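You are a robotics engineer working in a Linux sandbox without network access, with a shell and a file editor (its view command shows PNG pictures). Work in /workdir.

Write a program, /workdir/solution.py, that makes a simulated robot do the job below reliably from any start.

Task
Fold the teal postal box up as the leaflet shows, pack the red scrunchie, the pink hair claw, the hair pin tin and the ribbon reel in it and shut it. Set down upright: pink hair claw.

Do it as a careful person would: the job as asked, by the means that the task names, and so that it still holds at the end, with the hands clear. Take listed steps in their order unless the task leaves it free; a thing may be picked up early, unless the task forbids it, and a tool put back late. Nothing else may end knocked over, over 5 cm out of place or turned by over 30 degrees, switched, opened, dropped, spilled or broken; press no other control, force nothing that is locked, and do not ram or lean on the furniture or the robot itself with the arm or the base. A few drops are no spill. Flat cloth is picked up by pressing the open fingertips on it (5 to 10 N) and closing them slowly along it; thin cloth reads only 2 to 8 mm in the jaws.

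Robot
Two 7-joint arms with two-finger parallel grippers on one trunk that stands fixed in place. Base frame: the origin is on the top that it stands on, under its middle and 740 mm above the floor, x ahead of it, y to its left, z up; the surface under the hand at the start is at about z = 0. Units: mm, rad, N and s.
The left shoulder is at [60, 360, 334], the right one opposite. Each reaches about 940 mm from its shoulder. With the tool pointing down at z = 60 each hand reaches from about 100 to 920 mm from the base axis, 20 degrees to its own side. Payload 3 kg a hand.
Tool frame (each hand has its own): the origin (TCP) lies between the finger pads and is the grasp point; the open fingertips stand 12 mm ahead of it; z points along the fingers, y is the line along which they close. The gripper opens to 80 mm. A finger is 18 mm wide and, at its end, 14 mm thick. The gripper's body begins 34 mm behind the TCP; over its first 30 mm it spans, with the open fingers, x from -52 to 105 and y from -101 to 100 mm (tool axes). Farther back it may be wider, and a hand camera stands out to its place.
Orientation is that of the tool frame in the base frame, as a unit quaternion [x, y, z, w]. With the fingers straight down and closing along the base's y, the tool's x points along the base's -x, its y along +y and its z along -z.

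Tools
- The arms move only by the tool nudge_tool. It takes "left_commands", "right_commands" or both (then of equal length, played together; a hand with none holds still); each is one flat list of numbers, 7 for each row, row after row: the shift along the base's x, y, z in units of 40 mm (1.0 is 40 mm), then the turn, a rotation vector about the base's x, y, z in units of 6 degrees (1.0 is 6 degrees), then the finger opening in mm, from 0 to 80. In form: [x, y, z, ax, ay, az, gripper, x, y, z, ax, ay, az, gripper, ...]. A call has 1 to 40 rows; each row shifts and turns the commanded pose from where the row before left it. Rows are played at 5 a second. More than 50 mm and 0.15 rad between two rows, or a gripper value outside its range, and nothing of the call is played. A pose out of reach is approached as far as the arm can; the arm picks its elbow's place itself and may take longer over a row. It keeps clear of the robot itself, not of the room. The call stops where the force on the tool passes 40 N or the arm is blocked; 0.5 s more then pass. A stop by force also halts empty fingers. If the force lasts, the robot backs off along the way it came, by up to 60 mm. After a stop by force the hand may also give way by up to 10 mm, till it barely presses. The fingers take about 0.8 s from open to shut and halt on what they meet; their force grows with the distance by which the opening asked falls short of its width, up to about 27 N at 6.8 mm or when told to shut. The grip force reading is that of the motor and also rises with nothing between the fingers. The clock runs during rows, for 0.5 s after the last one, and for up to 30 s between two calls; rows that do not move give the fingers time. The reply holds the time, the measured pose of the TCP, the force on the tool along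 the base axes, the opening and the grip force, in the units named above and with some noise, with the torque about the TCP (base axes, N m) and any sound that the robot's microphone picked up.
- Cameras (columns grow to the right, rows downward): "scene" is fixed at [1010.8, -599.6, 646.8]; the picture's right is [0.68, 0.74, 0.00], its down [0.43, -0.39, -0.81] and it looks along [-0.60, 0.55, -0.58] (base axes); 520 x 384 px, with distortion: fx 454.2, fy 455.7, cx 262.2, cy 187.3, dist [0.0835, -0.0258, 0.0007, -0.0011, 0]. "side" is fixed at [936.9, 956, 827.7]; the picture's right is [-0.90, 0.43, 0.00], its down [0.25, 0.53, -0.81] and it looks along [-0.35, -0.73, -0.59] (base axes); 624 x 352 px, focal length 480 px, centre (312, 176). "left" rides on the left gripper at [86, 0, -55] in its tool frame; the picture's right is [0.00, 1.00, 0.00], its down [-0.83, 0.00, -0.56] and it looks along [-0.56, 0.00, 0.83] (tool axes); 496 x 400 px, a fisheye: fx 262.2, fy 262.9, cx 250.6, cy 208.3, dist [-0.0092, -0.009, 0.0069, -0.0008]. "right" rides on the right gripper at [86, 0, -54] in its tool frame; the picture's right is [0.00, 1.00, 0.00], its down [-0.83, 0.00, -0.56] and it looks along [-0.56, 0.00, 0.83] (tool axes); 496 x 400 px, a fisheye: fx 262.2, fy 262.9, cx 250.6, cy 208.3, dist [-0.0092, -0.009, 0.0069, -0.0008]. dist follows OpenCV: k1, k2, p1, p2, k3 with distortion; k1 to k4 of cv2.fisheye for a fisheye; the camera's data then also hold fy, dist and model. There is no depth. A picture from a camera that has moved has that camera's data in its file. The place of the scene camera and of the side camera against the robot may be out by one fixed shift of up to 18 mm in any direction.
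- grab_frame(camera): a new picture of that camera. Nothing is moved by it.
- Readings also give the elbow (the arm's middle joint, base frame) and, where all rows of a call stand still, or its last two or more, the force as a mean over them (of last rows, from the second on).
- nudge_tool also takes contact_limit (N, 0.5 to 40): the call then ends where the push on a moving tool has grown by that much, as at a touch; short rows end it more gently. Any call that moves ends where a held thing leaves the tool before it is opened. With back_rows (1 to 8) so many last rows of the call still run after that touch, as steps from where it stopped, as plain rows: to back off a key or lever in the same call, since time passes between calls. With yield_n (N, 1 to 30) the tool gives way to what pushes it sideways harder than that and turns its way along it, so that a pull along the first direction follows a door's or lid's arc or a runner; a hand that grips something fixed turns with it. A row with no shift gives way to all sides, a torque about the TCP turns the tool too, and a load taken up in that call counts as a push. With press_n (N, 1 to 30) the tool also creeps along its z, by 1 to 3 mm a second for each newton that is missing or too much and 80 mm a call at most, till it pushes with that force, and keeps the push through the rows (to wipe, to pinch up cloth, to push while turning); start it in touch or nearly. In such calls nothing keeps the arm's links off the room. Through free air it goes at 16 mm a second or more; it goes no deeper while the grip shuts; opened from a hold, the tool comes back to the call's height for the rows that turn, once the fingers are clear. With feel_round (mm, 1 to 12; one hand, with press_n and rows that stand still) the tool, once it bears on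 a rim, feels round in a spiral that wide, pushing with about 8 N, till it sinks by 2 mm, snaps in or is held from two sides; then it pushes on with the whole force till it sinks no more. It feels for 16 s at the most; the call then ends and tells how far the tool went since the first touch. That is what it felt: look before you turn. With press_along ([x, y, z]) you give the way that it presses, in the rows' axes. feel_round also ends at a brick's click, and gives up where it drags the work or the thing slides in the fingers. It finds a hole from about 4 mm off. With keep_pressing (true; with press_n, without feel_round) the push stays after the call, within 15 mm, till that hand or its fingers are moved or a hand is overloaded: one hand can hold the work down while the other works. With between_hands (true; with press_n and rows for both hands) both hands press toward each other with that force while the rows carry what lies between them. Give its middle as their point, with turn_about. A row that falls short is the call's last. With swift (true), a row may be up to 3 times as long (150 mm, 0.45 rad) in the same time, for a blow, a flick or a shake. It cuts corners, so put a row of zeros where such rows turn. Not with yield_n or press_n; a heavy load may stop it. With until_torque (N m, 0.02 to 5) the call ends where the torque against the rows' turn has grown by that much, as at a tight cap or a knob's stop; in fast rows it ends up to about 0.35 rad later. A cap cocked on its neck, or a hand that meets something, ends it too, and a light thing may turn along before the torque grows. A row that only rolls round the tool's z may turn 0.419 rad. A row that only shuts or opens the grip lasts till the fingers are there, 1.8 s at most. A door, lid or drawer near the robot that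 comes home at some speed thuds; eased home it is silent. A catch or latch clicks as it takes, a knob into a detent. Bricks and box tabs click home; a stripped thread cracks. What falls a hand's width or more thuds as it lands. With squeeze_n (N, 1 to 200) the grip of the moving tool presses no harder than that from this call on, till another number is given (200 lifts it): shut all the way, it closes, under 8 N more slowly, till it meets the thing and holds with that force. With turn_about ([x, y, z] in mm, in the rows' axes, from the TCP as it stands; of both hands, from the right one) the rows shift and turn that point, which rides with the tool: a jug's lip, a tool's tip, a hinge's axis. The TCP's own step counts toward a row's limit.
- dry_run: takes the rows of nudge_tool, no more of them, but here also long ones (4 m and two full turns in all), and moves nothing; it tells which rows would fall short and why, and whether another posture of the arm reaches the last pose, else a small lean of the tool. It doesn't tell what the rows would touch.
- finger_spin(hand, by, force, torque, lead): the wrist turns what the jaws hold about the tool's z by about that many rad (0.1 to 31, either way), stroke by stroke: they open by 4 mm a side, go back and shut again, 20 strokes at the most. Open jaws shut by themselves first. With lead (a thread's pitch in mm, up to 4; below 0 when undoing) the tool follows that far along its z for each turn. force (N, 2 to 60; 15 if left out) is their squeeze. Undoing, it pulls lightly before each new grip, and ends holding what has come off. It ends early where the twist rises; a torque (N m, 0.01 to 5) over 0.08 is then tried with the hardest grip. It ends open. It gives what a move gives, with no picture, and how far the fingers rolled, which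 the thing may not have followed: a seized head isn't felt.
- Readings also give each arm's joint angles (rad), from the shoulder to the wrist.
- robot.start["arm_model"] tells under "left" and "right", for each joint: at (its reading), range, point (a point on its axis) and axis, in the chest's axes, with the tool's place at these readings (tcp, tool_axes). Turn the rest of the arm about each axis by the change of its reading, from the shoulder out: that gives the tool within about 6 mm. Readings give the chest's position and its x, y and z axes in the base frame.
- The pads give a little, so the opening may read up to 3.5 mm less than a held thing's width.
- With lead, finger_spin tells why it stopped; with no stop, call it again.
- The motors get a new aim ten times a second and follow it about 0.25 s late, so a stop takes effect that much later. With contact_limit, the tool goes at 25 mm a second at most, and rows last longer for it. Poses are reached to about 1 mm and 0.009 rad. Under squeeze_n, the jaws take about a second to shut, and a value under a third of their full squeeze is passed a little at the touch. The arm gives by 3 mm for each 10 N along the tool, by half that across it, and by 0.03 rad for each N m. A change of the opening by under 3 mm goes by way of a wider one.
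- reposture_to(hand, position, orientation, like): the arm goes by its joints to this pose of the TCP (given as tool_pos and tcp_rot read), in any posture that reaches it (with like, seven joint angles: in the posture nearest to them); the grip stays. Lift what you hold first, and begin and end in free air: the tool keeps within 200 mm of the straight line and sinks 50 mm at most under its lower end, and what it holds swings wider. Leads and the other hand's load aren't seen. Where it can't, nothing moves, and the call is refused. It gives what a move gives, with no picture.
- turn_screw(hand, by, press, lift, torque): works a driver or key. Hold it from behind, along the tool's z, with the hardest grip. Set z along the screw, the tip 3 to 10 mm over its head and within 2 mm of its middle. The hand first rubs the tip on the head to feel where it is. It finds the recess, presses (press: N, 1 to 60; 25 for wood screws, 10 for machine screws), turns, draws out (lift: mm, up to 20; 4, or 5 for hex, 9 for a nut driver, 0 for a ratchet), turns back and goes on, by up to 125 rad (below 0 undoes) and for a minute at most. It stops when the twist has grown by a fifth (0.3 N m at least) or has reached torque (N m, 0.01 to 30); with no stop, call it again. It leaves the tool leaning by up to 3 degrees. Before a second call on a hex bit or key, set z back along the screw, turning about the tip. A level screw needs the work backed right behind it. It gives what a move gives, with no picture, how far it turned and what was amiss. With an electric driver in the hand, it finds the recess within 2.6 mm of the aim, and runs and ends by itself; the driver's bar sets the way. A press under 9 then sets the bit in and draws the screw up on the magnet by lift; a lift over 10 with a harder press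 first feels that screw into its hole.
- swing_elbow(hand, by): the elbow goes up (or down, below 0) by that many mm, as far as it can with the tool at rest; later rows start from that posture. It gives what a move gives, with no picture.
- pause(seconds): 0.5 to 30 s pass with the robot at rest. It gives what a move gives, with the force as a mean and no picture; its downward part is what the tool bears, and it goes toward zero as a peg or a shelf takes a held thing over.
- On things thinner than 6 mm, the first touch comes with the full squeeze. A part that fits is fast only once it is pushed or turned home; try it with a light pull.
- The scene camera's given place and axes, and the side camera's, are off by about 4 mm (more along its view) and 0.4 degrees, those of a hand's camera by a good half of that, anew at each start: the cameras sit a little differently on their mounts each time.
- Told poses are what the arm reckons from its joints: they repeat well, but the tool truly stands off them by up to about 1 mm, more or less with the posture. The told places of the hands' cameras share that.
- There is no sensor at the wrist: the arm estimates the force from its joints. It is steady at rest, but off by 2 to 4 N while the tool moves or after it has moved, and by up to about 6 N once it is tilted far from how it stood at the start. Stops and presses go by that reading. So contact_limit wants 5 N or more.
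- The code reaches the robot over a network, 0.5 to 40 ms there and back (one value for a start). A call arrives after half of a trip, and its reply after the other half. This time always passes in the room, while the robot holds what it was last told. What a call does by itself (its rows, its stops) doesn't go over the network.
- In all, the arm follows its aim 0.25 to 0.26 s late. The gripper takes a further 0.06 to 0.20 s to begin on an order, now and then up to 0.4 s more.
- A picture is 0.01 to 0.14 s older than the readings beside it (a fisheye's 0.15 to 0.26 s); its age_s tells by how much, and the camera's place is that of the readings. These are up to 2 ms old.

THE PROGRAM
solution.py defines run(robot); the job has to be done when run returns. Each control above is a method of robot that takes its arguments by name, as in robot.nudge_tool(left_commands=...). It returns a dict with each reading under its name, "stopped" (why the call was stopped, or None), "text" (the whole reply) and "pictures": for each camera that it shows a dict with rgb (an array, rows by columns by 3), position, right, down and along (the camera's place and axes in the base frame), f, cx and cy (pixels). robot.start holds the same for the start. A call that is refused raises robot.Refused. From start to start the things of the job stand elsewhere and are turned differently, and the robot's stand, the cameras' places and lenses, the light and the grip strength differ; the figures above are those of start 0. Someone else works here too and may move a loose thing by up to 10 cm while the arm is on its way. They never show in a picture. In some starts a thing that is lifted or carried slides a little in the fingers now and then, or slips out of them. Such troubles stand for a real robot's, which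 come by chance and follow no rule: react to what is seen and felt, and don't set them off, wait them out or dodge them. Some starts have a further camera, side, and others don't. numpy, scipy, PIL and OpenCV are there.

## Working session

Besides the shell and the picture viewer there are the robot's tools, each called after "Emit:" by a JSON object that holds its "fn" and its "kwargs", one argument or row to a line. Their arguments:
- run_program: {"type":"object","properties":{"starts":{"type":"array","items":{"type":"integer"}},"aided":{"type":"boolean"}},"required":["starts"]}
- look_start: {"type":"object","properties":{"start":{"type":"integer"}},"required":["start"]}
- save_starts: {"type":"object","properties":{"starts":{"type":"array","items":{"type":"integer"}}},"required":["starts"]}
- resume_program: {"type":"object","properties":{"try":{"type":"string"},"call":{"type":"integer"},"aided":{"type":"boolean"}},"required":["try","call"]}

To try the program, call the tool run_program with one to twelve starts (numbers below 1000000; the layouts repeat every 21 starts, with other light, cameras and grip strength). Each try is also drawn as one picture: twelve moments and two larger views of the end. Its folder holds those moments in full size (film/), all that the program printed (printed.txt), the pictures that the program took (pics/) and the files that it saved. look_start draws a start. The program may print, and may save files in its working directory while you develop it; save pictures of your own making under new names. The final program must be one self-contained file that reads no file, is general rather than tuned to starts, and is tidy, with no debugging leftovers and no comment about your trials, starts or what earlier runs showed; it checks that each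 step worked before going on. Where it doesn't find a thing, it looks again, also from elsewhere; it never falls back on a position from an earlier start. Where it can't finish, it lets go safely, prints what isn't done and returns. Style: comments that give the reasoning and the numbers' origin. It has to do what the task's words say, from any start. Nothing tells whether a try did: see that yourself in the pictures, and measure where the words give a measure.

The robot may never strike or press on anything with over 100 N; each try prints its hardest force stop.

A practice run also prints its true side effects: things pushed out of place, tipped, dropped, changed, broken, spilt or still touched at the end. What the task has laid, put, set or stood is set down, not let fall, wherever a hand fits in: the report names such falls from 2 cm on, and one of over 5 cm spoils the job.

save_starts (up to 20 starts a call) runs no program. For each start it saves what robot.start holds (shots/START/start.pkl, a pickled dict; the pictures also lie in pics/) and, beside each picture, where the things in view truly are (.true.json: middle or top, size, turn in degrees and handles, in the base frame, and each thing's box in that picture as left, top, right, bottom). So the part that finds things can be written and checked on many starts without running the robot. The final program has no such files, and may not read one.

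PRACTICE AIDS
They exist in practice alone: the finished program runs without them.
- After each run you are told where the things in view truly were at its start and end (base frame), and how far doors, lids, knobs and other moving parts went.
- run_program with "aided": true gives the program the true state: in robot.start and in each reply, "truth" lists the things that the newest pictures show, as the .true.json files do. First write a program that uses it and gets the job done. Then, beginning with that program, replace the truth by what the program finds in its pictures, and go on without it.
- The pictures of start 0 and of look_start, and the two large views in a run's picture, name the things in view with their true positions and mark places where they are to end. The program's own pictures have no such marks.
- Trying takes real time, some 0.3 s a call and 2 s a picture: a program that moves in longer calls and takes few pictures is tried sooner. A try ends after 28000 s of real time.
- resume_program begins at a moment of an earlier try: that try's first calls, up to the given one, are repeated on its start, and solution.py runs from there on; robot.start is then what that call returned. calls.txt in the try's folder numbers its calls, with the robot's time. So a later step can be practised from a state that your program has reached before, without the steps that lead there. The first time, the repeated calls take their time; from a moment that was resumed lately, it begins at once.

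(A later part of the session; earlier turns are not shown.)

```bash
cd /workdir && wc -l src/*.py && cat src/00_core.py src/10_model.py
```

```text
  241 src/00_core.py
  113 src/10_model.py
  215 src/20_vision.py
   74 src/30_goods.py
  234 src/40_bench.py
  419 src/50_fold.py
  146 src/60_pack.py
   44 src/80_run.py
 1486 total
import re

import cv2
import numpy as np
from scipy import ndimage
from scipy.spatial.transform import Rotation

HANDS = ("left", "right")
UP = np.array([0.0, 0.0, 1.0])
FINGERS_DOWN = np.diag([-1.0, 1.0, -1.0])
TIP_AHEAD, FINGER_WIDTH, FINGER_THICK, MAX_OPENING = 12.0, 18.0, 14.0, 80.0
MAX_ROWS = 40
ARM_FEET = {"left": np.array([60.0, 360.0, 0.0]), "right": np.array([60.0, -360.0, 0.0])}
POLE = np.array([-70.0, 0.0, 0.0])  # it stands between the arms
CAMERA = np.array([86.0, 0.0, -55.0])


class Halted(Exception):
    """A step was broken off on its way and may be tried again."""


class Unfinished(Exception):
    """A step did not work and cannot be mended."""


def unit(v):
    v = np.asarray(v, float)
    return v / np.linalg.norm(v)


def turn(axis, degrees):
    return Rotation.from_rotvec(unit(axis) * np.radians(degrees)).as_matrix()


def sin(degrees):
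    return np.sin(np.radians(degrees))


def cos(degrees):
    return np.cos(np.radians(degrees))


def level(degrees):
    return np.array([cos(degrees), sin(degrees), 0.0])


def bearing(v):
    return float(np.degrees(np.arctan2(v[1], v[0])))


def wrap(degrees, period=360.0):
    return (degrees + period / 2) % period - period / 2


class Pose:
    """A hand's aim: TCP, spin about the vertical, lean and finger opening.

    Spin 0 has the camera toward the robot. It is never wrapped, so blending two poses turns the wrist the way
    that its last joint allows. The lean is a level vector, in degrees, toward where the wrist tips.
    """

    def __init__(self, tcp, spin, lean=(0, 0), opening=0.0):
        self.tcp = np.array(tcp, float)
        self.spin = float(spin)
        self.lean = np.array(lean[:2], float)
        self.opening = float(opening)
        tip = Rotation.from_rotvec(np.radians([-self.lean[1], self.lean[0], 0]))
        self.axes = tip.as_matrix() @ turn(UP, self.spin) @ FINGERS_DOWN

    @staticmethod
    def from_axes(tcp, axes, near_spin, opening):
        back = -axes[:, 2]
        aside = np.hypot(back[0], back[1])
        lean = back[:2] / max(aside, 1e-9) * np.degrees(np.arctan2(aside, back[2]))
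        rest = Pose(tcp, 0, lean).axes.T @ axes
        return Pose(tcp, near_spin + wrap(-bearing(rest[:, 0]) - near_spin), lean, opening)

    @staticmethod
    def for_camera(place, spin, lean=30):
        """Puts the hand's camera at this place; at a lean of 34 degrees it looks straight down."""
        pose = Pose((0, 0, 0), spin, lean * level(spin), MAX_OPENING)
        return pose.but(place - pose.axes @ CAMERA)

    def but(self, shift=(0, 0, 0), z=None, opening=None):
        tcp = self.tcp + shift
        tcp[2] = tcp[2] if z is None else z
        return Pose(tcp, self.spin, self.lean, self.opening if opening is None else opening)

    def blend(self, other, t):
        return Pose(self.tcp + t * (other.tcp - self.tcp), self.spin + t * (other.spin - self.spin),
                    self.lean + t * (other.lean - self.lean), other.opening)

    def tip_corners(self):
        side = self.opening / 2 + FINGER_THICK
        corners = [(x * FINGER_WIDTH / 2, y * side, TIP_AHEAD) for x in (-1, 1) for y in (-1, 1)]
        return self.tcp + np.array(corners) @ self.axes.T

    def height(self):
        return self.tip_corners()[:, 2].min()

    def tips_at(self, z):
        """The same pose with the lowest corner of the fingertips at this height."""
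        return self.but(UP * (z - self.height()))

    def above(self, z):
        return self.tips_at(max(z, self.height()))


def as_rows(poses):
    """The commands that lead through these poses: shifts in units of 40 mm, turns in units of 6 degrees."""
    return [float(x) for a, b in zip(poses, poses[1:])
            for x in (*(b.tcp - a.tcp) / 40, *Rotation.from_matrix(b.axes @ a.axes.T).as_rotvec(degrees=True) / 6,
                      b.opening)]


def easy_spin(hand, point):
    """The spin at which the wrist's last joint is in the middle of its range, 164 degrees either way."""
    return bearing(point - ARM_FEET[hand]) + (45 if hand == "right" else -45)


def kept_off(foot, pose, distance=330):
    """The pose, moved out from a foot if need be. Within 300 mm of its own, an arm swings out behind the table."""
    out = (pose.tcp - foot) * (1, 1, 0)
    return pose.but(unit(out) * max(distance - np.linalg.norm(out), 0))


class Arms:
    """Plays poses as rows of nudge_tool and keeps the commanded poses, on which the rows build."""

    def __init__(self, robot):
        self.robot = robot
        self.reading = robot.start
        self.clicks = 0
        self.aim = {}
        self.holding = {}  # the force of a hand that holds the board down; any stop takes it off
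        for hand in HANDS:
            self.aim[hand] = Pose((0, 0, 0), 0, opening=np.clip(self.reading[hand + "_grip_width"], 0, MAX_OPENING))
            self.aim[hand] = self.measured(hand)

    def measured(self, hand):
        axes = Rotation.from_quat(self.reading[hand + "_tcp_rot"]).as_matrix()
        # The three joints that stand about upright tell on which of its turns the wrist is; the arms are mirrored.
        joints = np.degrees(self.reading[hand + "_joint angles"]) * (1 if hand == "right" else -1)
        return Pose.from_axes(self.reading[hand + "_tool_pos"], axes, joints[0] + joints[2] - joints[6],
                              self.aim[hand].opening)

    def force(self, hand):
        return np.array(self.reading[hand + "_force"])

    def width(self, hand):
        return self.reading[hand + "_grip_width"]

    def play(self, paths, step=35.0, settle=0, free=False, carrying=False, restarts=4, **options):
        """Moves each hand through its poses (lists of equal length), step mm a row, then rests for settle rows.

        After a press the commanded pose lies deeper than the measured one, by an amount that is not told. A move
        that ends in free air says so with free, and the two are then taken to be the same again.
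        """
        rows = {hand: [self.aim[hand]] for hand in paths}
        for goals in zip(*paths.values()):
            legs = [(rows[hand][-1], goal) for hand, goal in zip(paths, goals)]
            # 7 degrees a row stay under the 0.15 rad that a row may turn.
            count = max(max(np.linalg.norm(b.tcp - a.tcp) / step,
                            np.hypot(b.spin - a.spin, np.linalg.norm(b.lean - a.lean)) / 7.0, 1) for a, b in legs)
            count = int(np.ceil(count - 1e-6))
            for hand, (a, b) in zip(paths, legs):
                rows[hand] += [a.blend(b, (i + 1) / count) for i in range(count)]
        for poses in rows.values():
            poses += poses[-1:] * settle
        commands = {hand + "_commands": as_rows(poses[:MAX_ROWS + 1]) for hand, poses in rows.items()}
        self.reading = self.robot.nudge_tool(**commands, **options)
        self.clicks += (self.reading.get("heard") or "").count("click")

        # A row that falls short ends the call too, but only the text tells of it.
        ended = re.search(r"(?:stopped in|the arm can:) row (\d+).*", self.reading["text"])
        played = int(ended[1]) if ended else MAX_ROWS
        for hand, poses in rows.items():
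            self.aim[hand] = poses[:played + 1][-1]
            self.holding.pop(hand, None)
        halted = ended and not (restarts and self.harmless(ended[0], carrying))
        for hand in HANDS:
            if self.reading["stopped"] or hand in rows and (ended or free or "press_n" in options):
                self.aim[hand] = self.measured(hand)
        if halted:
            raise Halted(ended[0])
        if self.reading["stopped"]:
            played -= 1
            for hand, force in list(self.holding.items()):
                self.press(hand, force, settle=6, restarts=restarts - 1)
                self.holding[hand] = force
        elif ended and "press_n" in options:
            return
        rest = {hand: poses[played + 1:] for hand, poses in rows.items()}
        if any(rest.values()):
            self.play(rest, step, 0, free, carrying, restarts - bool(ended), **options)

    def harmless(self, report, carrying):
        """Whether a call that has ended early may be taken up again."""
        short = re.search(r"short by ([\d.]+) mm and ([\d.]+) rad", report)
        if short:
            return float(short[1]) < 8 and float(short[2]) < 0.05
        if "left the tool" in report:
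            return not carrying
        # Fingertips that slip on the board give a jolt of force. A hand that has run into something lags its aim:
        # 40 N bend the arm by 6 mm or more.
        hand = HANDS["right hand" in report]
        return np.linalg.norm(self.measured(hand).tcp - self.aim[hand].tcp) < 4

    def move(self, hand, *poses, **options):
        self.play({hand: poses}, **options)

    def press(self, hand, force, along=-UP, *poses, settle=4, **options):
        """Pushes with this force, where the hand stands or on its way through the poses."""
        self.move(hand, *(poses or [self.aim[hand]]), settle=settle, press_n=force,
                  press_along=[float(x) for x in along], **options)

    def reaches(self, hand, pose):
        """Whether the hand can come down on this pose from above."""
        way = [self.aim[hand].blend(pose.above(70), t) for t in np.linspace(0, 1, 5)] + [pose]
        return "every row is in reach" in self.robot.dry_run(**{hand + "_commands": as_rows(way)})["text"]

    def hover(self, goals, height=85):
        """Goes up, then over to above the goals, round the arms' feet. The walls of the box are 52 mm high."""
        ends = {hand: (self.aim[hand].above(height), goal.above(height)) for hand, goal in goals.items()}
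        legs = 1 + int(max(np.linalg.norm(b.tcp - a.tcp) for a, b in ends.values()) / 105)
        self.play({hand: [a, *[kept_off(ARM_FEET[hand], a.blend(b, i / legs)) for i in range(1, legs)], b]
                   for hand, (a, b) in ends.items()}, free=True, settle=1)

    def raise_elbow(self, hand):
        """An elbow sinks outward as its arm dodges the other one, and does not come back by itself."""
        joints, pose = self.reading[hand + "_joint angles"], self.aim[hand]
        if abs(joints[2]) < 0.8:
            return
        swing, spin = np.radians([bearing(pose.tcp - ARM_FEET[hand]), pose.spin]) * (1 if hand == "right" else -1)
        upright = [swing - 0.4, joints[1] * np.cos(joints[2]), 0.4, joints[3], 0, joints[5], swing - spin]
        try:
            self.reading = self.robot.reposture_to(hand=hand, position=pose.tcp.tolist(), like=list(map(float, upright)),
                                                   orientation=Rotation.from_matrix(pose.axes).as_quat().tolist())
            self.aim[hand] = self.measured(hand)
        except self.robot.Refused:
            pass  # There is no room for it here; the arm works on as it is.


# The blank, measured on overhead pictures. Box axes: origin under the middle of the bottom, v toward the lid,
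# u across and away from the robot. The creases lie in the middle of the 3 mm board.
BOARD = 3.0
SIDE_U, WALL = 91.6, 49.7
EAR_V = 93.3
FRONT_V, BACK_V, LID_V = -96.5, 96.6, 145.8
WING_U, WING = 87.2, 41.3
FLAP_V, FLAP = 328.6, 41.0
FAR, NEAR = 1, -1
BACK, FRONT = 1, -1


def blank_panels():
    """Each panel as (parent, a point of its crease, the way from the crease into it, points round its outline)."""
    def mirrored(*half):
        return [*half, *[(-u, v) for u, v in half[::-1]]]

    table = {
        "bottom": (None, (0, 0), (0, 1), mirrored((SIDE_U, FRONT_V), (SIDE_U, BACK_V))),
        "front": ("bottom", (0, FRONT_V), (0, -1), mirrored((SIDE_U, FRONT_V), (SIDE_U, -145.5))),
        "rim": ("front", (0, -145.5), (0, -1), mirrored((89, -145.5), (89, -152.3))),
        "inner": ("rim", (0, -152.3), (0, -1),
                  mirrored((89, -152.3), (85.7, -201), (68, -201), (66, -203.8), (35, -203.8), (33, -201))),
        "back": ("bottom", (0, BACK_V), (0, 1), mirrored((SIDE_U, BACK_V), (SIDE_U, LID_V))),
        "lid": ("back", (0, LID_V), (0, 1), mirrored((WING_U, LID_V), (WING_U, FLAP_V))),
        "flap": ("lid", (0, FLAP_V), (0, 1), mirrored((82, FLAP_V), (71, 370.2))),
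    }
    for side in (FAR, NEAR):
        for name, parent, crease, out, outline in (
                (("side", side), "bottom", (SIDE_U, 0), (1, 0),
                 [(SIDE_U, -EAR_V), (140.9, -EAR_V), (140.9, EAR_V), (SIDE_U, EAR_V)]),
                (("ear", side, FRONT), ("side", side), (0, -EAR_V), (0, -1),
                 [(94.3, -EAR_V), (139, -EAR_V), (139, -134), (130, -154.5), (94.3, -154.5)]),
                (("ear", side, BACK), ("side", side), (0, EAR_V), (0, 1),
                 [(94.3, EAR_V), (139, EAR_V), (139, 128), (130, 148.5), (94.3, 148.5)]),
                (("wing", side), "lid", (WING_U, 0), (1, 0),
                 [(WING_U, 152.5), (103, 161), (119, 177), (128.3, 197), (128.3, 306.5), (WING_U, 322.5)])):
            table[name] = (parent, *[np.multiply(x, (side, 1)) for x in (crease, out, outline)])
    panels = {}
    for name, (parent, crease, out, outline) in table.items():
        corners = np.c_[outline, np.full(len(outline), BOARD / 2)]
        points = [np.linspace(a, b, int(np.linalg.norm(b - a) / 4) + 1, endpoint=False)
                  for a, b in zip(corners, np.roll(corners, -1, 0))]
        panels[name] = (parent, np.array([*crease, BOARD / 2]), np.array([*out, 0.0]), np.vstack(points))
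    return panels


PANELS = blank_panels()


def folded(angles):
    """The outline and the normal of each panel, in box axes, with the creases at these angles."""
    placed, shapes = {None: (np.eye(3), np.zeros(3))}, []
    for name, (parent, crease, out, outline) in PANELS.items():
        axes, shift = placed[parent]
        fold = turn(np.cross(out, UP), angles.get(name, 0.0))
        axes, shift = placed[name] = axes @ fold, shift + axes @ (crease - fold @ crease)
        shapes.append((outline @ axes.T + shift, axes[:, 2]))
    return shapes


class Frame:
    """A place and a heading on the table. v is the heading's left."""

    def __init__(self, centre, heading):
        self.origin = np.array([centre[0], centre[1], 0.0])
        self.heading = float(heading)
        self.axes = turn(UP, heading)
        self.u, self.v = self.axes.T[:2]

    def way(self, direction):
        return np.asarray(direction, float) @ self.axes.T

    def place(self, point):
        return self.origin + self.way(point)

    def local(self, point):
        return (np.asarray(point, float) - self.origin) @ self.axes

    def toward(self, goal, shares):
        """The frames at these shares of the straight way to the goal."""
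        return [type(self)(self.origin + t * (goal.origin - self.origin),
                           self.heading + t * wrap(goal.heading - self.heading)) for t in shares]

    def near(self, other, distance, degrees):
        return np.linalg.norm(self.origin - other.origin) < distance and abs(wrap(self.heading - other.heading)) < degrees


class BoxFrame(Frame):
    """Box axes. With the lid to the robot's right they are mirrored, and the two hands swap their parts."""

    def __init__(self, centre, heading):
        super().__init__(centre, heading)
        self.mirror = 1 if self.v[1] > 0 else -1
        self.axes = self.axes * (self.mirror, 1, 1)
        self.u = self.axes[:, 0]
        self.front_hand, self.lid_hand = ("right", "left")[::self.mirror]
        # Where the robot stands askew, one arm reaches the box from the near side and the other from this end of it.
        self.skew = int(np.clip(round(bearing(self.u) * self.mirror / 50), FRONT, BACK))

    def pose(self, point, spin=0, lean=(0, 0), opening=0, lead=None):
        """A pose given in box axes. The point is the middle of the fingertips at the height of their lowest
        corner or, with lead, the corner or edge that leads in that direction."""
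        pose = Pose((0, 0, 0), bearing(self.u) + self.mirror * spin, self.way([*lean, 0]), opening)
        corners = pose.tip_corners()
        if lead is None:
            at = np.r_[corners.mean(0)[:2], corners[:, 2].min()]
        else:
            reach = corners @ self.way(lead)
            at = corners[reach > reach.max() - 0.5].mean(0)
        return pose.but(self.place(point) - at)
```

```bash
cd /workdir && cat src/50_fold.py
```

```text
# A crease keeps about 0.6 of the angle at which it was held for ten seconds, so each is bent well past its goal.
DWELL = 10
WALL_PINCH = 5  # an opening that holds the 9.5 mm front wall with 15 N; the full squeeze skews its rim


class Folder(Bench):
    """The leaflet's steps. Numbers are in box axes; spins and leans keep the hands clear of the walls and each other."""

    def holder(self, u, v, spin, tilt=0):
        """Open fingers on the board, tilted toward the camera's side. Two points keep the blank from turning."""
        return self.box.pose((u, v, 0), spin, -tilt * level(spin)[:2], MAX_OPENING)

    def hold(self, hand, pose, force=20, brace=(0, 0, 0)):
        """Holds the board down. The brace takes up the arm's give against the push that is to come."""
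        self.arms.move(hand, pose.tips_at(15), pose.tips_at(BOARD + 2.5))
        self.arms.press(hand, 7, settle=3)
        down = self.arms.aim[hand]
        self.arms.press(hand, force, -UP, down, down, down, down.but(self.box.way(brace)), step=2, settle=2)
        self.arms.holding[hand] = force

    def lift_edge(self, hand, crease, out, length, spin, final=45, push=17):
        """Starts a flat panel up. No finger fits under it, so one pushes on its edge, toward the crease, and rises."""
        arms, box = self.arms, self.box
        out = np.array(out, float)
        start = box.pose(crease + out * (length + 4), spin, lead=-out)

        def ray(angle):
            return box.way(out * cos(angle) + UP * sin(angle))

        # The edge is 3 mm high and poses are good to 1 mm, so the table's height is felt first.
        arms.move(hand, start.tips_at(25), start.tips_at(3), free=True)
        arms.move(hand, start.tips_at(-1.2), step=0.6, settle=1)
        table = arms.measured(hand).height()
        for attempt in range(4):
            heights = (6, 3.5, 2, 1.2, 0.7) if attempt else (2, 2, 1.2, 0.7)
            arms.move(hand, *[start.tips_at(table + z) for z in heights], step=12)
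            idle = arms.force(hand)
            arms.press(hand, 9, -ray(0), settle=3)
            arms.press(hand, push, -ray(0), settle=3)
            # Friction alone lifts the first few degrees, and the finger slips least when it rises slowly.
            rise = [arms.aim[hand].but(length * (ray(angle) - ray(0)))
                    for angle in (2, 4, 6.5, 9, *np.linspace(13, final, 6))]
            arms.press(hand, push, -ray(15), *rise, settle=1)
            held = (arms.force(hand) - idle) @ ray(0) > 3
            arms.move(hand, start.tips_at(30), step=15, free=True)
            # The long panels are stiffer and lag on the finger, so they are lifted twice.
            if held and (attempt or length < 45):
                break
        arms.move(hand, start.tips_at(75), settle=1)

    def arc(self, crease, out, length, angles, spin, lean, bite=10):
        """Poses in which the shut fingers bear on a panel's outer face, bite mm from its edge."""
        out = np.array(out, float)
        shaft = -self.box.pose((0, 0, 0), spin, lean).axes[:, 2] @ self.box.axes
        shaft = unit(out * (shaft @ out) + UP * shaft[2])
        poses = []
        for angle in angles:
            along, normal = out * cos(angle) + UP * sin(angle), out * sin(angle) - UP * cos(angle)
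            # At first the panel's edge slides up the finger; past the finger's own slope, its tip is on the face.
            point = crease + along * length + normal * BOARD / 2 - bite * (shaft if shaft @ normal < 0 else along)
            poses.append(self.box.pose(point, spin, lean, lead=-out - 0.3 * UP))
        return poses

    def raise_side(self, side):
        arms, name = self.arms, ("side", side)
        # An arm that comes from the near side takes the near part; the hands' poses are then mirrored end for end.
        way = -1 if self.box.skew == BACK else 1
        hand, holder = (self.box.front_hand, self.box.lid_hand)[::side * way]
        out, v = np.array([side, 0.0, 0.0]), way * (-15 if side == FAR else 10)
        hold = self.holder(-75, 10 * way, -50 * way, 15) if side == FAR else self.holder(56, -30 * way, 180 * way, 10)
        if side == NEAR:
            arms.hover({holder: self.box.pose((100, -100 * way, 0), 180 * way)})
            arms.hover({hand: self.box.pose((-130, 100 * way, 0), -180 * way)})
        way *= side
        arms.hover({hand: self.box.pose((130 * side, v, 0), 180 * way), holder: hold})
        self.angles.setdefault(name, 0)
        self.glance(hand, name)
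        self.hold(holder, hold, brace=(0 if side == FAR else -4, 0, 0))
        if self.angles[name] < 18:
            self.lift_edge(hand, (SIDE_U * side, v, 0), out, WALL, 180 * way)
            self.angles[name] = 24
            self.glance(hand, name, within=25)
        crease, spin, lean = np.array([SIDE_U * side, -80 * way, BOARD / 2]), 160 * way, (0, -10 * way)
        beside = self.box.pose(crease + out * (WALL + 4.5) + UP * 7, spin, lean, lead=-out - 0.3 * UP)
        arms.move(hand, beside.but(UP * 45), beside.but(UP * 13), free=True)
        arms.move(hand, beside, *self.arc(crease, out, WALL, np.linspace(20, 140, 17), spin, lean), step=12)
        arms.press(hand, 12, self.box.way(-0.6 * out - 0.8 * UP))
        self.robot.pause(seconds=DWELL)
        back = self.arc(crease, out, WALL, (120, 100, 80, 68), spin, lean)
        arms.move(hand, *back, back[-1].tips_at(70), step=20, free=True)
        self.angles[name] = 88
        self.look(hand, name)
        return self.angles[name] > 76

    def along_box(self, end):
        """The spin, with the fingers closing along v, that leaves the wrist of this end's hand room to turn."""
        return -180 * end if self.box.skew == end else 0

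    def fold_ear(self, hand, side, end):
        """Pinches an ear from above and swings it in round its upright crease. Returns whether it was in the grip."""
        arms, box = self.arms, self.box

        def grip(angle, opening):
            middle = np.array([94 * side, EAR_V * end, 25]) + 47 * np.array([-side * sin(angle), end * cos(angle), 0])
            lean = (side * np.interp(angle, (90, 150), (0, 6)), 0)
            return box.pose(middle, self.along_box(end) - end * side * (90 - angle), lean, opening)

        final = 148  # then the inner finger meets the side wall
        first = self.angles.get(("ear", side, end)) or 18
        astride = grip(first, 70).but(box.u * side * (18 if first == 18 else 0))
        arms.hover({hand: astride}, height=68)
        arms.move(hand, astride, astride.but(opening=26), grip(first, 26), grip(first, 0), step=20)
        arms.move(hand, *[grip(angle, 0) for angle in np.linspace(first, final, 20)[1:]], settle=5)
        pinched = 1.5 < arms.width(hand) < 9
        if end == BACK:
            self.robot.pause(seconds=DWELL)
        arms.move(hand, *[grip(angle, 0) for angle in np.linspace(final, 85, 10)[1:]],
                  grip(85, 30), grip(85, 30).tips_at(68), free=True)
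        self.angles["ear", side, end] = 85 if pinched else 0
        return pinched

    def fold_ears(self, end):
        arms = self.arms
        hand, holder = (self.box.lid_hand, self.box.front_hand)[::end]
        hold = self.holder(0, -175, 90) if end == BACK else self.holder(0, 190, -90)
        arms.hover({hand: self.box.pose((93, 139 * end, 0), self.along_box(end) - 72 * end),
                    holder: kept_off(ARM_FEET[holder], hold.but(-self.box.v * end * 100))})
        arms.hover({holder: hold})
        self.glance(hand)
        self.hold(holder, hold, 16)
        names = [("ear", side, end) for side in (FAR, NEAR)]
        for name in names:
            if self.angles.get(name, 0) < 60:
                self.fold_ear(hand, *name[1:])
        self.look(hand, *names)
        return all(self.angles[name] > 60 for name in names)

    def jaw(self, v, z, lean, opening):
        """The front hand astride the front wall, over the far tab; (v, z) is the tip of the inner finger's pad."""
        box = self.box
        pose = box.pose((0, 0, 0), 180, (0, -lean), opening)
        inner = pose.tip_corners().mean(0) + box.way([0, cos(lean), sin(lean)]) * opening / 2
        return pose.but(box.place((51, v, z)) - inner)

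    def follow(self, path, **options):
        self.arms.move(self.box.front_hand, *[self.jaw(*point) for point in path], **options)

    def roll_front(self):
        """Raises the front wall and rolls the inner wall over the ears, until its tabs click into their slots."""
        arms, hand, holder = self.arms, self.box.front_hand, self.box.lid_hand
        hold = self.holder(-8, 72, 0)
        arms.hover({hand: self.box.pose((51, -220, 0), 180)})
        arms.hover({holder: hold})
        self.glance(hand)
        self.hold(holder, hold, brace=(-2, -2, 0))
        if self.angles.get("front", 0) < 10:
            self.lift_edge(hand, (51, -149, 0), (0, -1, 0), 53.5, 180, final=50, push=15)
            self.angles.update(front=2, rim=10, inner=10)
            self.glance(hand, "inner", within=25)
            if 2 * self.angles["front"] + self.angles["rim"] + self.angles["inner"] < 14:
                return False
        self.angles.update(front=45, rim=40, inner=50)  # as they spring back if the step is broken off
        # The outer finger gets under the raised edge and sweeps the panels up; the fingers open as it goes.
        self.follow([(-221, 1.5, 0, 0)], free=True)
        self.follow([(-211.5, 3, 0, 0), (-206.5, 14, 0, 0), (-198.5, 32, 0, 0), (-180, 50, 0, 0),
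                     (-160, 60, 0, 0), (-135, 66, 0, 20), (-122, 67, 5, 35), (-110, 68, 10, 50), (-88, 67, 20, 60)], step=12)
        self.follow([(-70, 68, 25, 52), (-52, 68, 28, 56), (-55, 65, 27, 54)], step=6)
        self.square_sides()
        self.follow([(-54.5, 58, 22, 50), (-56, 46, 15, 46.5), (-58, 35, 5, 42.5), (-63, 24, 0, 37)], step=5, settle=1)
        loose = arms.aim[holder].but(opening=70)
        arms.move(holder, loose.but(UP * 8), loose.tips_at(66), step=8, free=True)
        hold = self.holder(0, 75, -90).but(opening=70)
        arms.hover({holder: hold}, height=60)
        self.hold(holder, hold, 15)
        self.follow([(-71, 16, 0, 29), (-79, 14, 0, 21)], step=4, settle=1)
        if not self.seat_tabs():
            raise Halted("the tabs did not click")
        self.angles.update({name: 90 for name in ("front", "rim", "inner", ("side", FAR), ("side", NEAR),
                                                  ("ear", FAR, FRONT), ("ear", NEAR, FRONT))})
        arms.hover({holder: arms.aim[holder].but(self.box.v * 100)}, height=62)
        loose = arms.aim[hand].but(opening=30)
        arms.move(hand, loose, loose.tips_at(70), free=True)
        return True

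    def grip_front(self, box):
        """The front hand astride the finished front wall."""
        return box.pose((-30, -93.1, 28), 0 if box.skew == BACK else 180, opening=40)

    def tow(self, goal):
        """Draws the box by its front wall to a place, unless it is there."""
        arms, box, hand = self.arms, self.box, self.box.front_hand
        if box.near(goal, 12, 4):
            return True
        grip, loose = self.grip_front(box), self.grip_front(goal)
        arms.hover({hand: grip, box.lid_hand: self.parked(box.lid_hand)}, self.headroom())
        arms.move(hand, grip, grip.but(opening=WALL_PINCH), settle=4, step=15)
        there = loose.but(opening=WALL_PINCH)
        arms.move(hand, there, there, loose, loose.tips_at(75), step=15, free=True)
        self.box = goal
        self.look(hand if box.skew == FRONT else box.lid_hand, v=100)
        return False

    def square_sides(self):
        """Presses on the back ears and draws them together, which sets the sides upright for the inner wall."""
        arms, hand = self.arms, self.box.lid_hand
        ears = self.box.pose((0, 92.5, 56), -90, opening=MAX_OPENING)
        arms.hover({hand: ears}, height=66)
        arms.move(hand, ears, ears.tips_at(53), step=10, settle=1)
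        arms.press(hand, 12)
        on = arms.aim[hand]
        arms.move(hand, *[on.but(-UP * 1.3 * i, opening=MAX_OPENING - 4 * i) for i in range(1, 5)], settle=1)
        arms.press(hand, 14)

    def seat_tabs(self):
        arms, hand = self.arms, self.box.front_hand
        double_wall = 9.5
        self.follow([(-93.2 + (arms.width(hand) - double_wall) / 2, 12, 0, 0)], settle=3)
        # The tabs drag on the bottom. Nodding the shut hand walks them along until the two walls lie together.
        for _ in range(6):
            v = -93.2 + (arms.width(hand) - double_wall) / 2
            if arms.width(hand) < double_wall + 1:
                break
            for lean in (7, -2):
                self.follow([(v, 12, lean / 2, 0), (v, 12, lean, 0)])
        self.follow([(v, 12, 0, 0)])
        # With a light grip the fingers slide down until the palm is on the rim, and rock on it until both click.
        arms.move(hand, arms.measured(hand), settle=1, squeeze_n=9)
        arms.press(hand, 20)
        arms.press(hand, 30)
        for _ in range(9):
            self.rock_palm()
            if arms.clicks >= 2:
                break
        # The pinch holds the tabs a little beyond their slots; let go, they sink the last millimetre.
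        arms.move(hand, arms.aim[hand].but(UP * 3, opening=16), squeeze_n=200, settle=3)
        arms.press(hand, 30)
        self.rock_palm()
        arms.move(hand, arms.aim[hand].but(UP * 24), step=8, free=True, settle=1)
        return arms.clicks > 0

    def rock_palm(self):
        """Tips the front hand by 4 degrees either way along the rim, about its palm, 34 mm behind the TCP."""
        hand, across = self.box.front_hand, self.box.u
        down = self.arms.aim[hand]
        self.arms.press(hand, 30, -UP, *[Pose(down.tcp - across * 34 * sin(lean), down.spin, down.lean + across[:2] * lean,
                                              down.opening) for lean in 4 * sin(np.arange(30, 361, 30))], settle=1)

    def fold_over(self, hand, name, crease, out, length, spin, lean, final):
        """Folds a wing or the flap over the lid to the final angle, provided that its edge is already raised."""
        arms = self.arms
        self.angles[name] = 24
        self.glance(hand, name, within=25)
        if self.angles[name] < 10:
            return
        box, out = self.box, np.array(out, float)

        def ray(angle):
            return box.way(out * cos(angle) + UP * sin(angle))

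        start = box.pose(crease + out * (length + 6), spin, lean, lead=-out - 0.3 * UP)
        arms.move(hand, start.tips_at(55), start.tips_at(25), start.tips_at(3), step=15, free=True, settle=1)
        arms.press(hand, 10, -ray(0), settle=6)
        rise = [arms.aim[hand].but(length * (ray(angle) - ray(20))) for angle in np.linspace(20, 70, 8)[1:]]
        arms.press(hand, 10, -ray(10), *rise, settle=1)
        arms.move(hand, *self.arc(crease, out, length, np.linspace(90, final, 10), spin, lean), step=12, settle=2)
        self.robot.pause(seconds=DWELL)
        back = self.arc(crease, out, length, np.linspace(final, final / 2, 5)[1:], spin, lean)
        arms.move(hand, *back, back[-1].tips_at(70), step=20, free=True)
        self.angles[name] = 0.6 * final

    def fold_wing(self, side):
        arms, box, name = self.arms, self.box, ("wing", side)
        way = -1 if box.skew == FRONT else 1  # as for the sides
        far_hand, near_hand = (box.lid_hand, box.front_hand)[::way]
        hand, holder = (far_hand, near_hand)[::side]
        spin, middle = -180 * way if side == FAR else 0, 235
        hold = (self.holder(-40, middle - 13 * way, 0, 22) if side == FAR else
                self.holder(58, middle + 15 * way, -180 * way, 22))
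        goals = {hand: box.pose((125 * side, middle, 0), spin), holder: hold}
        arms.hover({far_hand: goals[far_hand]})
        arms.hover({near_hand: goals[near_hand].but(-box.v * 100 * way)}, height=65)
        arms.hover({near_hand: goals[near_hand]}, height=65)
        self.angles.setdefault(name, 0)
        self.glance(hand, name)
        self.hold(holder, hold, brace=(0 if side == FAR else -3, 0, 0))
        if self.angles[name] < 18:
            self.lift_edge(hand, (WING_U * side, middle - 7 * side * way, 0), (side, 0, 0), WING, spin, push=14)
        self.fold_over(hand, name, (WING_U * side, 247 + 41 * side * way, BOARD / 2), (side, 0, 0), WING, spin,
                       (12 * side, 10 * way if side == FAR else 0), 161)
        arms.hover({near_hand: arms.aim[near_hand].but(-box.v * 150 * way)}, height=65)
        self.look(far_hand, name, v=160)
        return self.angles[name] > 86

    def fold_flap(self):
        arms, box = self.arms, self.box
        hand, holder = box.lid_hand, box.front_hand
        hold = self.holder(-8, 200, 90, 10)
        arms.hover({hand: box.pose((30, 380, 0), -90)})
        arms.hover({holder: hold.but(-box.v * 100)})
        arms.hover({holder: hold})
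        self.angles.setdefault("flap", 0)
        self.glance(hand, "flap")
        self.hold(holder, hold)
        if self.angles["flap"] < 18:
            self.lift_edge(hand, (30, FLAP_V, 0), (0, 1, 0), FLAP, -90, push=13)
        # The flap is left short of upright: it is its spring against the front wall that keeps the lid down.
        self.fold_over(hand, "flap", (-40, FLAP_V, BOARD / 2), (0, 1, 0), FLAP, -90, (0, 20), 135)
        arms.hover({holder: arms.aim[holder].but(-box.v * 200)}, height=65)
        self.look(hand, "flap", v=200)
        return self.angles["flap"] > 70

    def behind_lid(self, angles):
        """Poses in which the open fingers push on the lid's outside, while it and the back wall turn as one."""
        return [pose.but(opening=60) for pose in
                self.arc((0, BACK_V, BOARD / 2), (0, 1, 0), 228, angles, -90, (0, 30), bite=20)]

    def push_lid_up(self):
        arms, hand = self.arms, self.box.lid_hand
        start = self.behind_lid([20])[0].but(self.box.v * 25)
        arms.hover({hand: start.but(self.box.v * 20)}, height=OVER_LID)
        arms.move(hand, start, *self.behind_lid(range(20, 111, 5)), step=25)

    def crimp_ear(self, side):
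        """Squeezes a back ear against its side wall. One that rests short of 88 degrees jams the back wall."""
        arms, hand = self.arms, self.box.lid_hand

        def jaws(angle, play):
            # The outer finger runs along the side wall, the inner one round the crease, 38 mm from it.
            inner, outer = SIDE_U - BOARD / 2 - 38 * sin(angle), SIDE_U + BOARD / 2 + play
            return self.box.pose((side * (inner + outer) / 2, EAR_V + FINGER_WIDTH / 2 + 38 * cos(angle), 22), -90,
                                 opening=outer - inner)

        arms.hover({hand: jaws(55, 8)}, height=68)
        arms.move(hand, *[jaws(angle, 8) for angle in range(55, 150, 10)], jaws(155, 4), jaws(162, 0), step=15, settle=10)
        arms.move(hand, *[jaws(angle, 8) for angle in range(155, 70, -10)], jaws(75, 8).tips_at(68), free=True)
        self.angles["ear", side, BACK] = 93

    def raise_back(self):
        """Lifts the lid by its flap until it stays off the table, then pushes it and the back wall upright."""
        arms, box = self.arms, self.box
        hand, holder = box.lid_hand, box.front_hand

        def on_flap(angle, opening):
            # The lid and the wall are drawn straight; with slack, the lid's crease would bend instead of the wall's.
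            pose = box.pose((0, 0, 0), 0 if box.skew == FRONT else -180, (0, -8 - 0.65 * angle), opening)
            crease = (20, BACK_V, BOARD / 2) + (FLAP_V - BACK_V - 1) * np.array([0, cos(angle), sin(angle)])
            return pose.but(box.place(crease) - 16 * pose.axes[:, 2] - pose.tip_corners().mean(0))

        grip = self.grip_front(box)
        arms.hover({holder: grip, hand: self.parked(hand)}, self.headroom())
        arms.move(holder, grip, grip.but(opening=WALL_PINCH), settle=1, step=15)
        if "back" not in self.angles:
            for side in (NEAR, FAR):
                self.crimp_ear(side)
            self.angles.update(back=0, lid=0)
        slope = self.angles["back"] + 0.8 * self.angles["lid"]
        if slope < 22:
            arms.hover({hand: on_flap(slope, 50)}, height=on_flap(slope, 50).height() + 45)
            arms.move(hand, on_flap(slope, 50), on_flap(slope, 0), step=15, settle=1)
            self.angles.update(back=15, lid=8)
            arms.move(hand, *[on_flap(angle, 0) for angle in np.linspace(slope, 68, 15)[1:]], step=15)
            self.robot.pause(seconds=DWELL)
            loose = on_flap(23, 50)
            arms.move(hand, *[on_flap(angle, 0) for angle in range(63, 22, -5)], loose,
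                      loose.but(-50 * loose.axes[:, 2]), step=25, free=True)
        self.push_lid_up()
        self.angles.update(back=40, lid=15)
        self.robot.pause(seconds=DWELL)
        # The lid is let sink back again: upright it would be in the way of the hand that packs.
        arms.move(hand, *self.behind_lid(range(105, 34, -5)), self.parked(hand), step=25, free=True)
        loose = arms.aim[holder].but(opening=30)
        arms.move(holder, loose, loose.tips_at(80), step=15, free=True)
        self.look(holder, "back")
        return self.angles["back"] > 25

    def on_lid(self, angle):
        """The open fingers on the lid when it points this way (180 is shut), with the back wall upright."""
        along, normal = np.array([0, cos(angle), sin(angle)]), np.array([0, sin(angle), -cos(angle)])
        # Toward the end they slide back, to leave room for the hand that tucks the flap.
        reach, lean = np.interp(angle, (125, 160), (158, 136)), np.interp(angle, (120, 180), (30, 18))
        point = (0, BACK_V, LID_V - BACK_V + BOARD / 2) + reach * along + normal * BOARD / 2
        return self.box.pose(point, -90, (0, lean), 60, lead=-normal)

    def shut(self):
        arms, box = self.arms, self.box
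        hand, other = box.lid_hand, box.front_hand

        def at_front(v, z):
            return box.pose((0, v, z), 90, (0, -35), 60, lead=(0, 1, 0))

        # The front hand first keeps the box from sliding, then tucks the flap in behind the front wall.
        arms.hover({each: self.parked(each) for each in HANDS}, OVER_LID)
        arms.hover({other: at_front(-112, 50)})
        arms.move(other, at_front(-112, 50), at_front(-99, 44), step=12)
        self.push_lid_up()
        self.angles.update(back=52, lid=57)  # as they spring back unless the flap holds them
        arms.move(hand, *[self.on_lid(angle) for angle in (125, 135, 145, 155, 162, 166)], step=12)
        arms.move(other, at_front(-110, 50), at_front(-110, 66), at_front(-81, 66), step=4)
        arms.move(hand, self.on_lid(170.5), step=2)
        arms.move(other, at_front(-121, 66), step=10)
        # The lid stays down only once it has been pressed right home, a little past level.
        arms.move(hand, self.on_lid(179), step=3)
        arms.press(hand, 13, settle=10)
        self.robot.pause(seconds=DWELL)
        arms.move(hand, arms.aim[hand].but(UP * 20), step=5, free=True)
        return self.is_shut()

    def is_shut(self):
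        """Seen from behind the box, a lid that stands open by 3 degrees hides the table beyond the front wall."""
        hand = self.box.lid_hand
        # Beside the shut lid, the sides show only their brown cut edges, as if they leant in by 2 degrees.
        shut = {**self.angles, "back": 90, "lid": 90, ("side", FAR): 92, ("side", NEAR): 92}
        behind = self.view_box(hand, -90, v=300)
        if search_angle(behind, self.box, shut, "lid", range(0, 91, 2)) > 45:
            self.angles = shut
        self.look(hand, v=0)
        return search_angle(behind, self.box, shut, "lid", range(0, 91, 2)) > 85
```

```bash
cd /workdir && cat src/80_run.py; cat tmp/body; cat dev/mk
```

```text
def plan(job):
    """The steps in their order, each as (what it does, method, arguments)."""
    job.survey()
    job.choose_packer()
    home, (place, stand) = job.leaflet, job.work_place()
    # Rolling the front wall frees 150 mm of table. Drawn into it, the box has its lid in good reach of both hands.
    drawn_up = ("moving the box into reach", job.tow, BoxFrame(place.place((0, -125 if place.skew else -80, 0)), place.heading))
    steps = [
        ("moving the flat box into reach", job.bring_blank, place),
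        ("measuring the flat box", job.calibrate),
        ("raising the far side", job.raise_side, FAR),
        ("raising the near side", job.raise_side, NEAR),
        ("folding the front ears", job.fold_ears, FRONT),
        ("folding the back ears", job.fold_ears, BACK),
        ("rolling the front wall", job.roll_front),
        drawn_up,
        ("folding the near wing", job.fold_wing, NEAR),
        drawn_up,
        ("folding the far wing", job.fold_wing, FAR),
        ("folding the flap", job.fold_flap),
        ("raising the back wall", job.raise_back),
        ("packing the goods", job.all_packed),
        ("shutting the lid", job.shut),
    ]
    if stand:
        steps = [("standing the leaflet aside", job.carry_leaflet, stand), *steps,
                 ("moving the box from the leaflet's place", job.clear_place, home),
                 ("putting the leaflet back", job.carry_leaflet, home)]
    return steps


def run(robot):
    job, steps = Packer(robot), [("finding the things, folding, packing and shutting the box",)]
    try:
        steps = plan(job)
        while steps:
            job.insist(*steps[0])
            steps.pop(0)
        print("The box is folded, packed and shut.")
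    except (Unfinished, Halted, robot.Refused) as reason:
        job.let_go()
        print(f"Stopped: {reason}. Not done: {'; '.join(step[0] for step in steps)}.")
    job.robot.strict=False; t0=time.time()
    try:
        for s in plan(job):
            job.insist(*s)
            if job.robot.bad>25: return
    except Unfinished as e: print('FAILED',e)
    snap(job,'scene'); note(job,'end real %d'%(time.time()-t0),True)
cd /workdir; cat src/[0-8]*.py dev/shim.py dev/head.py - > solution.py; python3 -m py_compile solution.py
```

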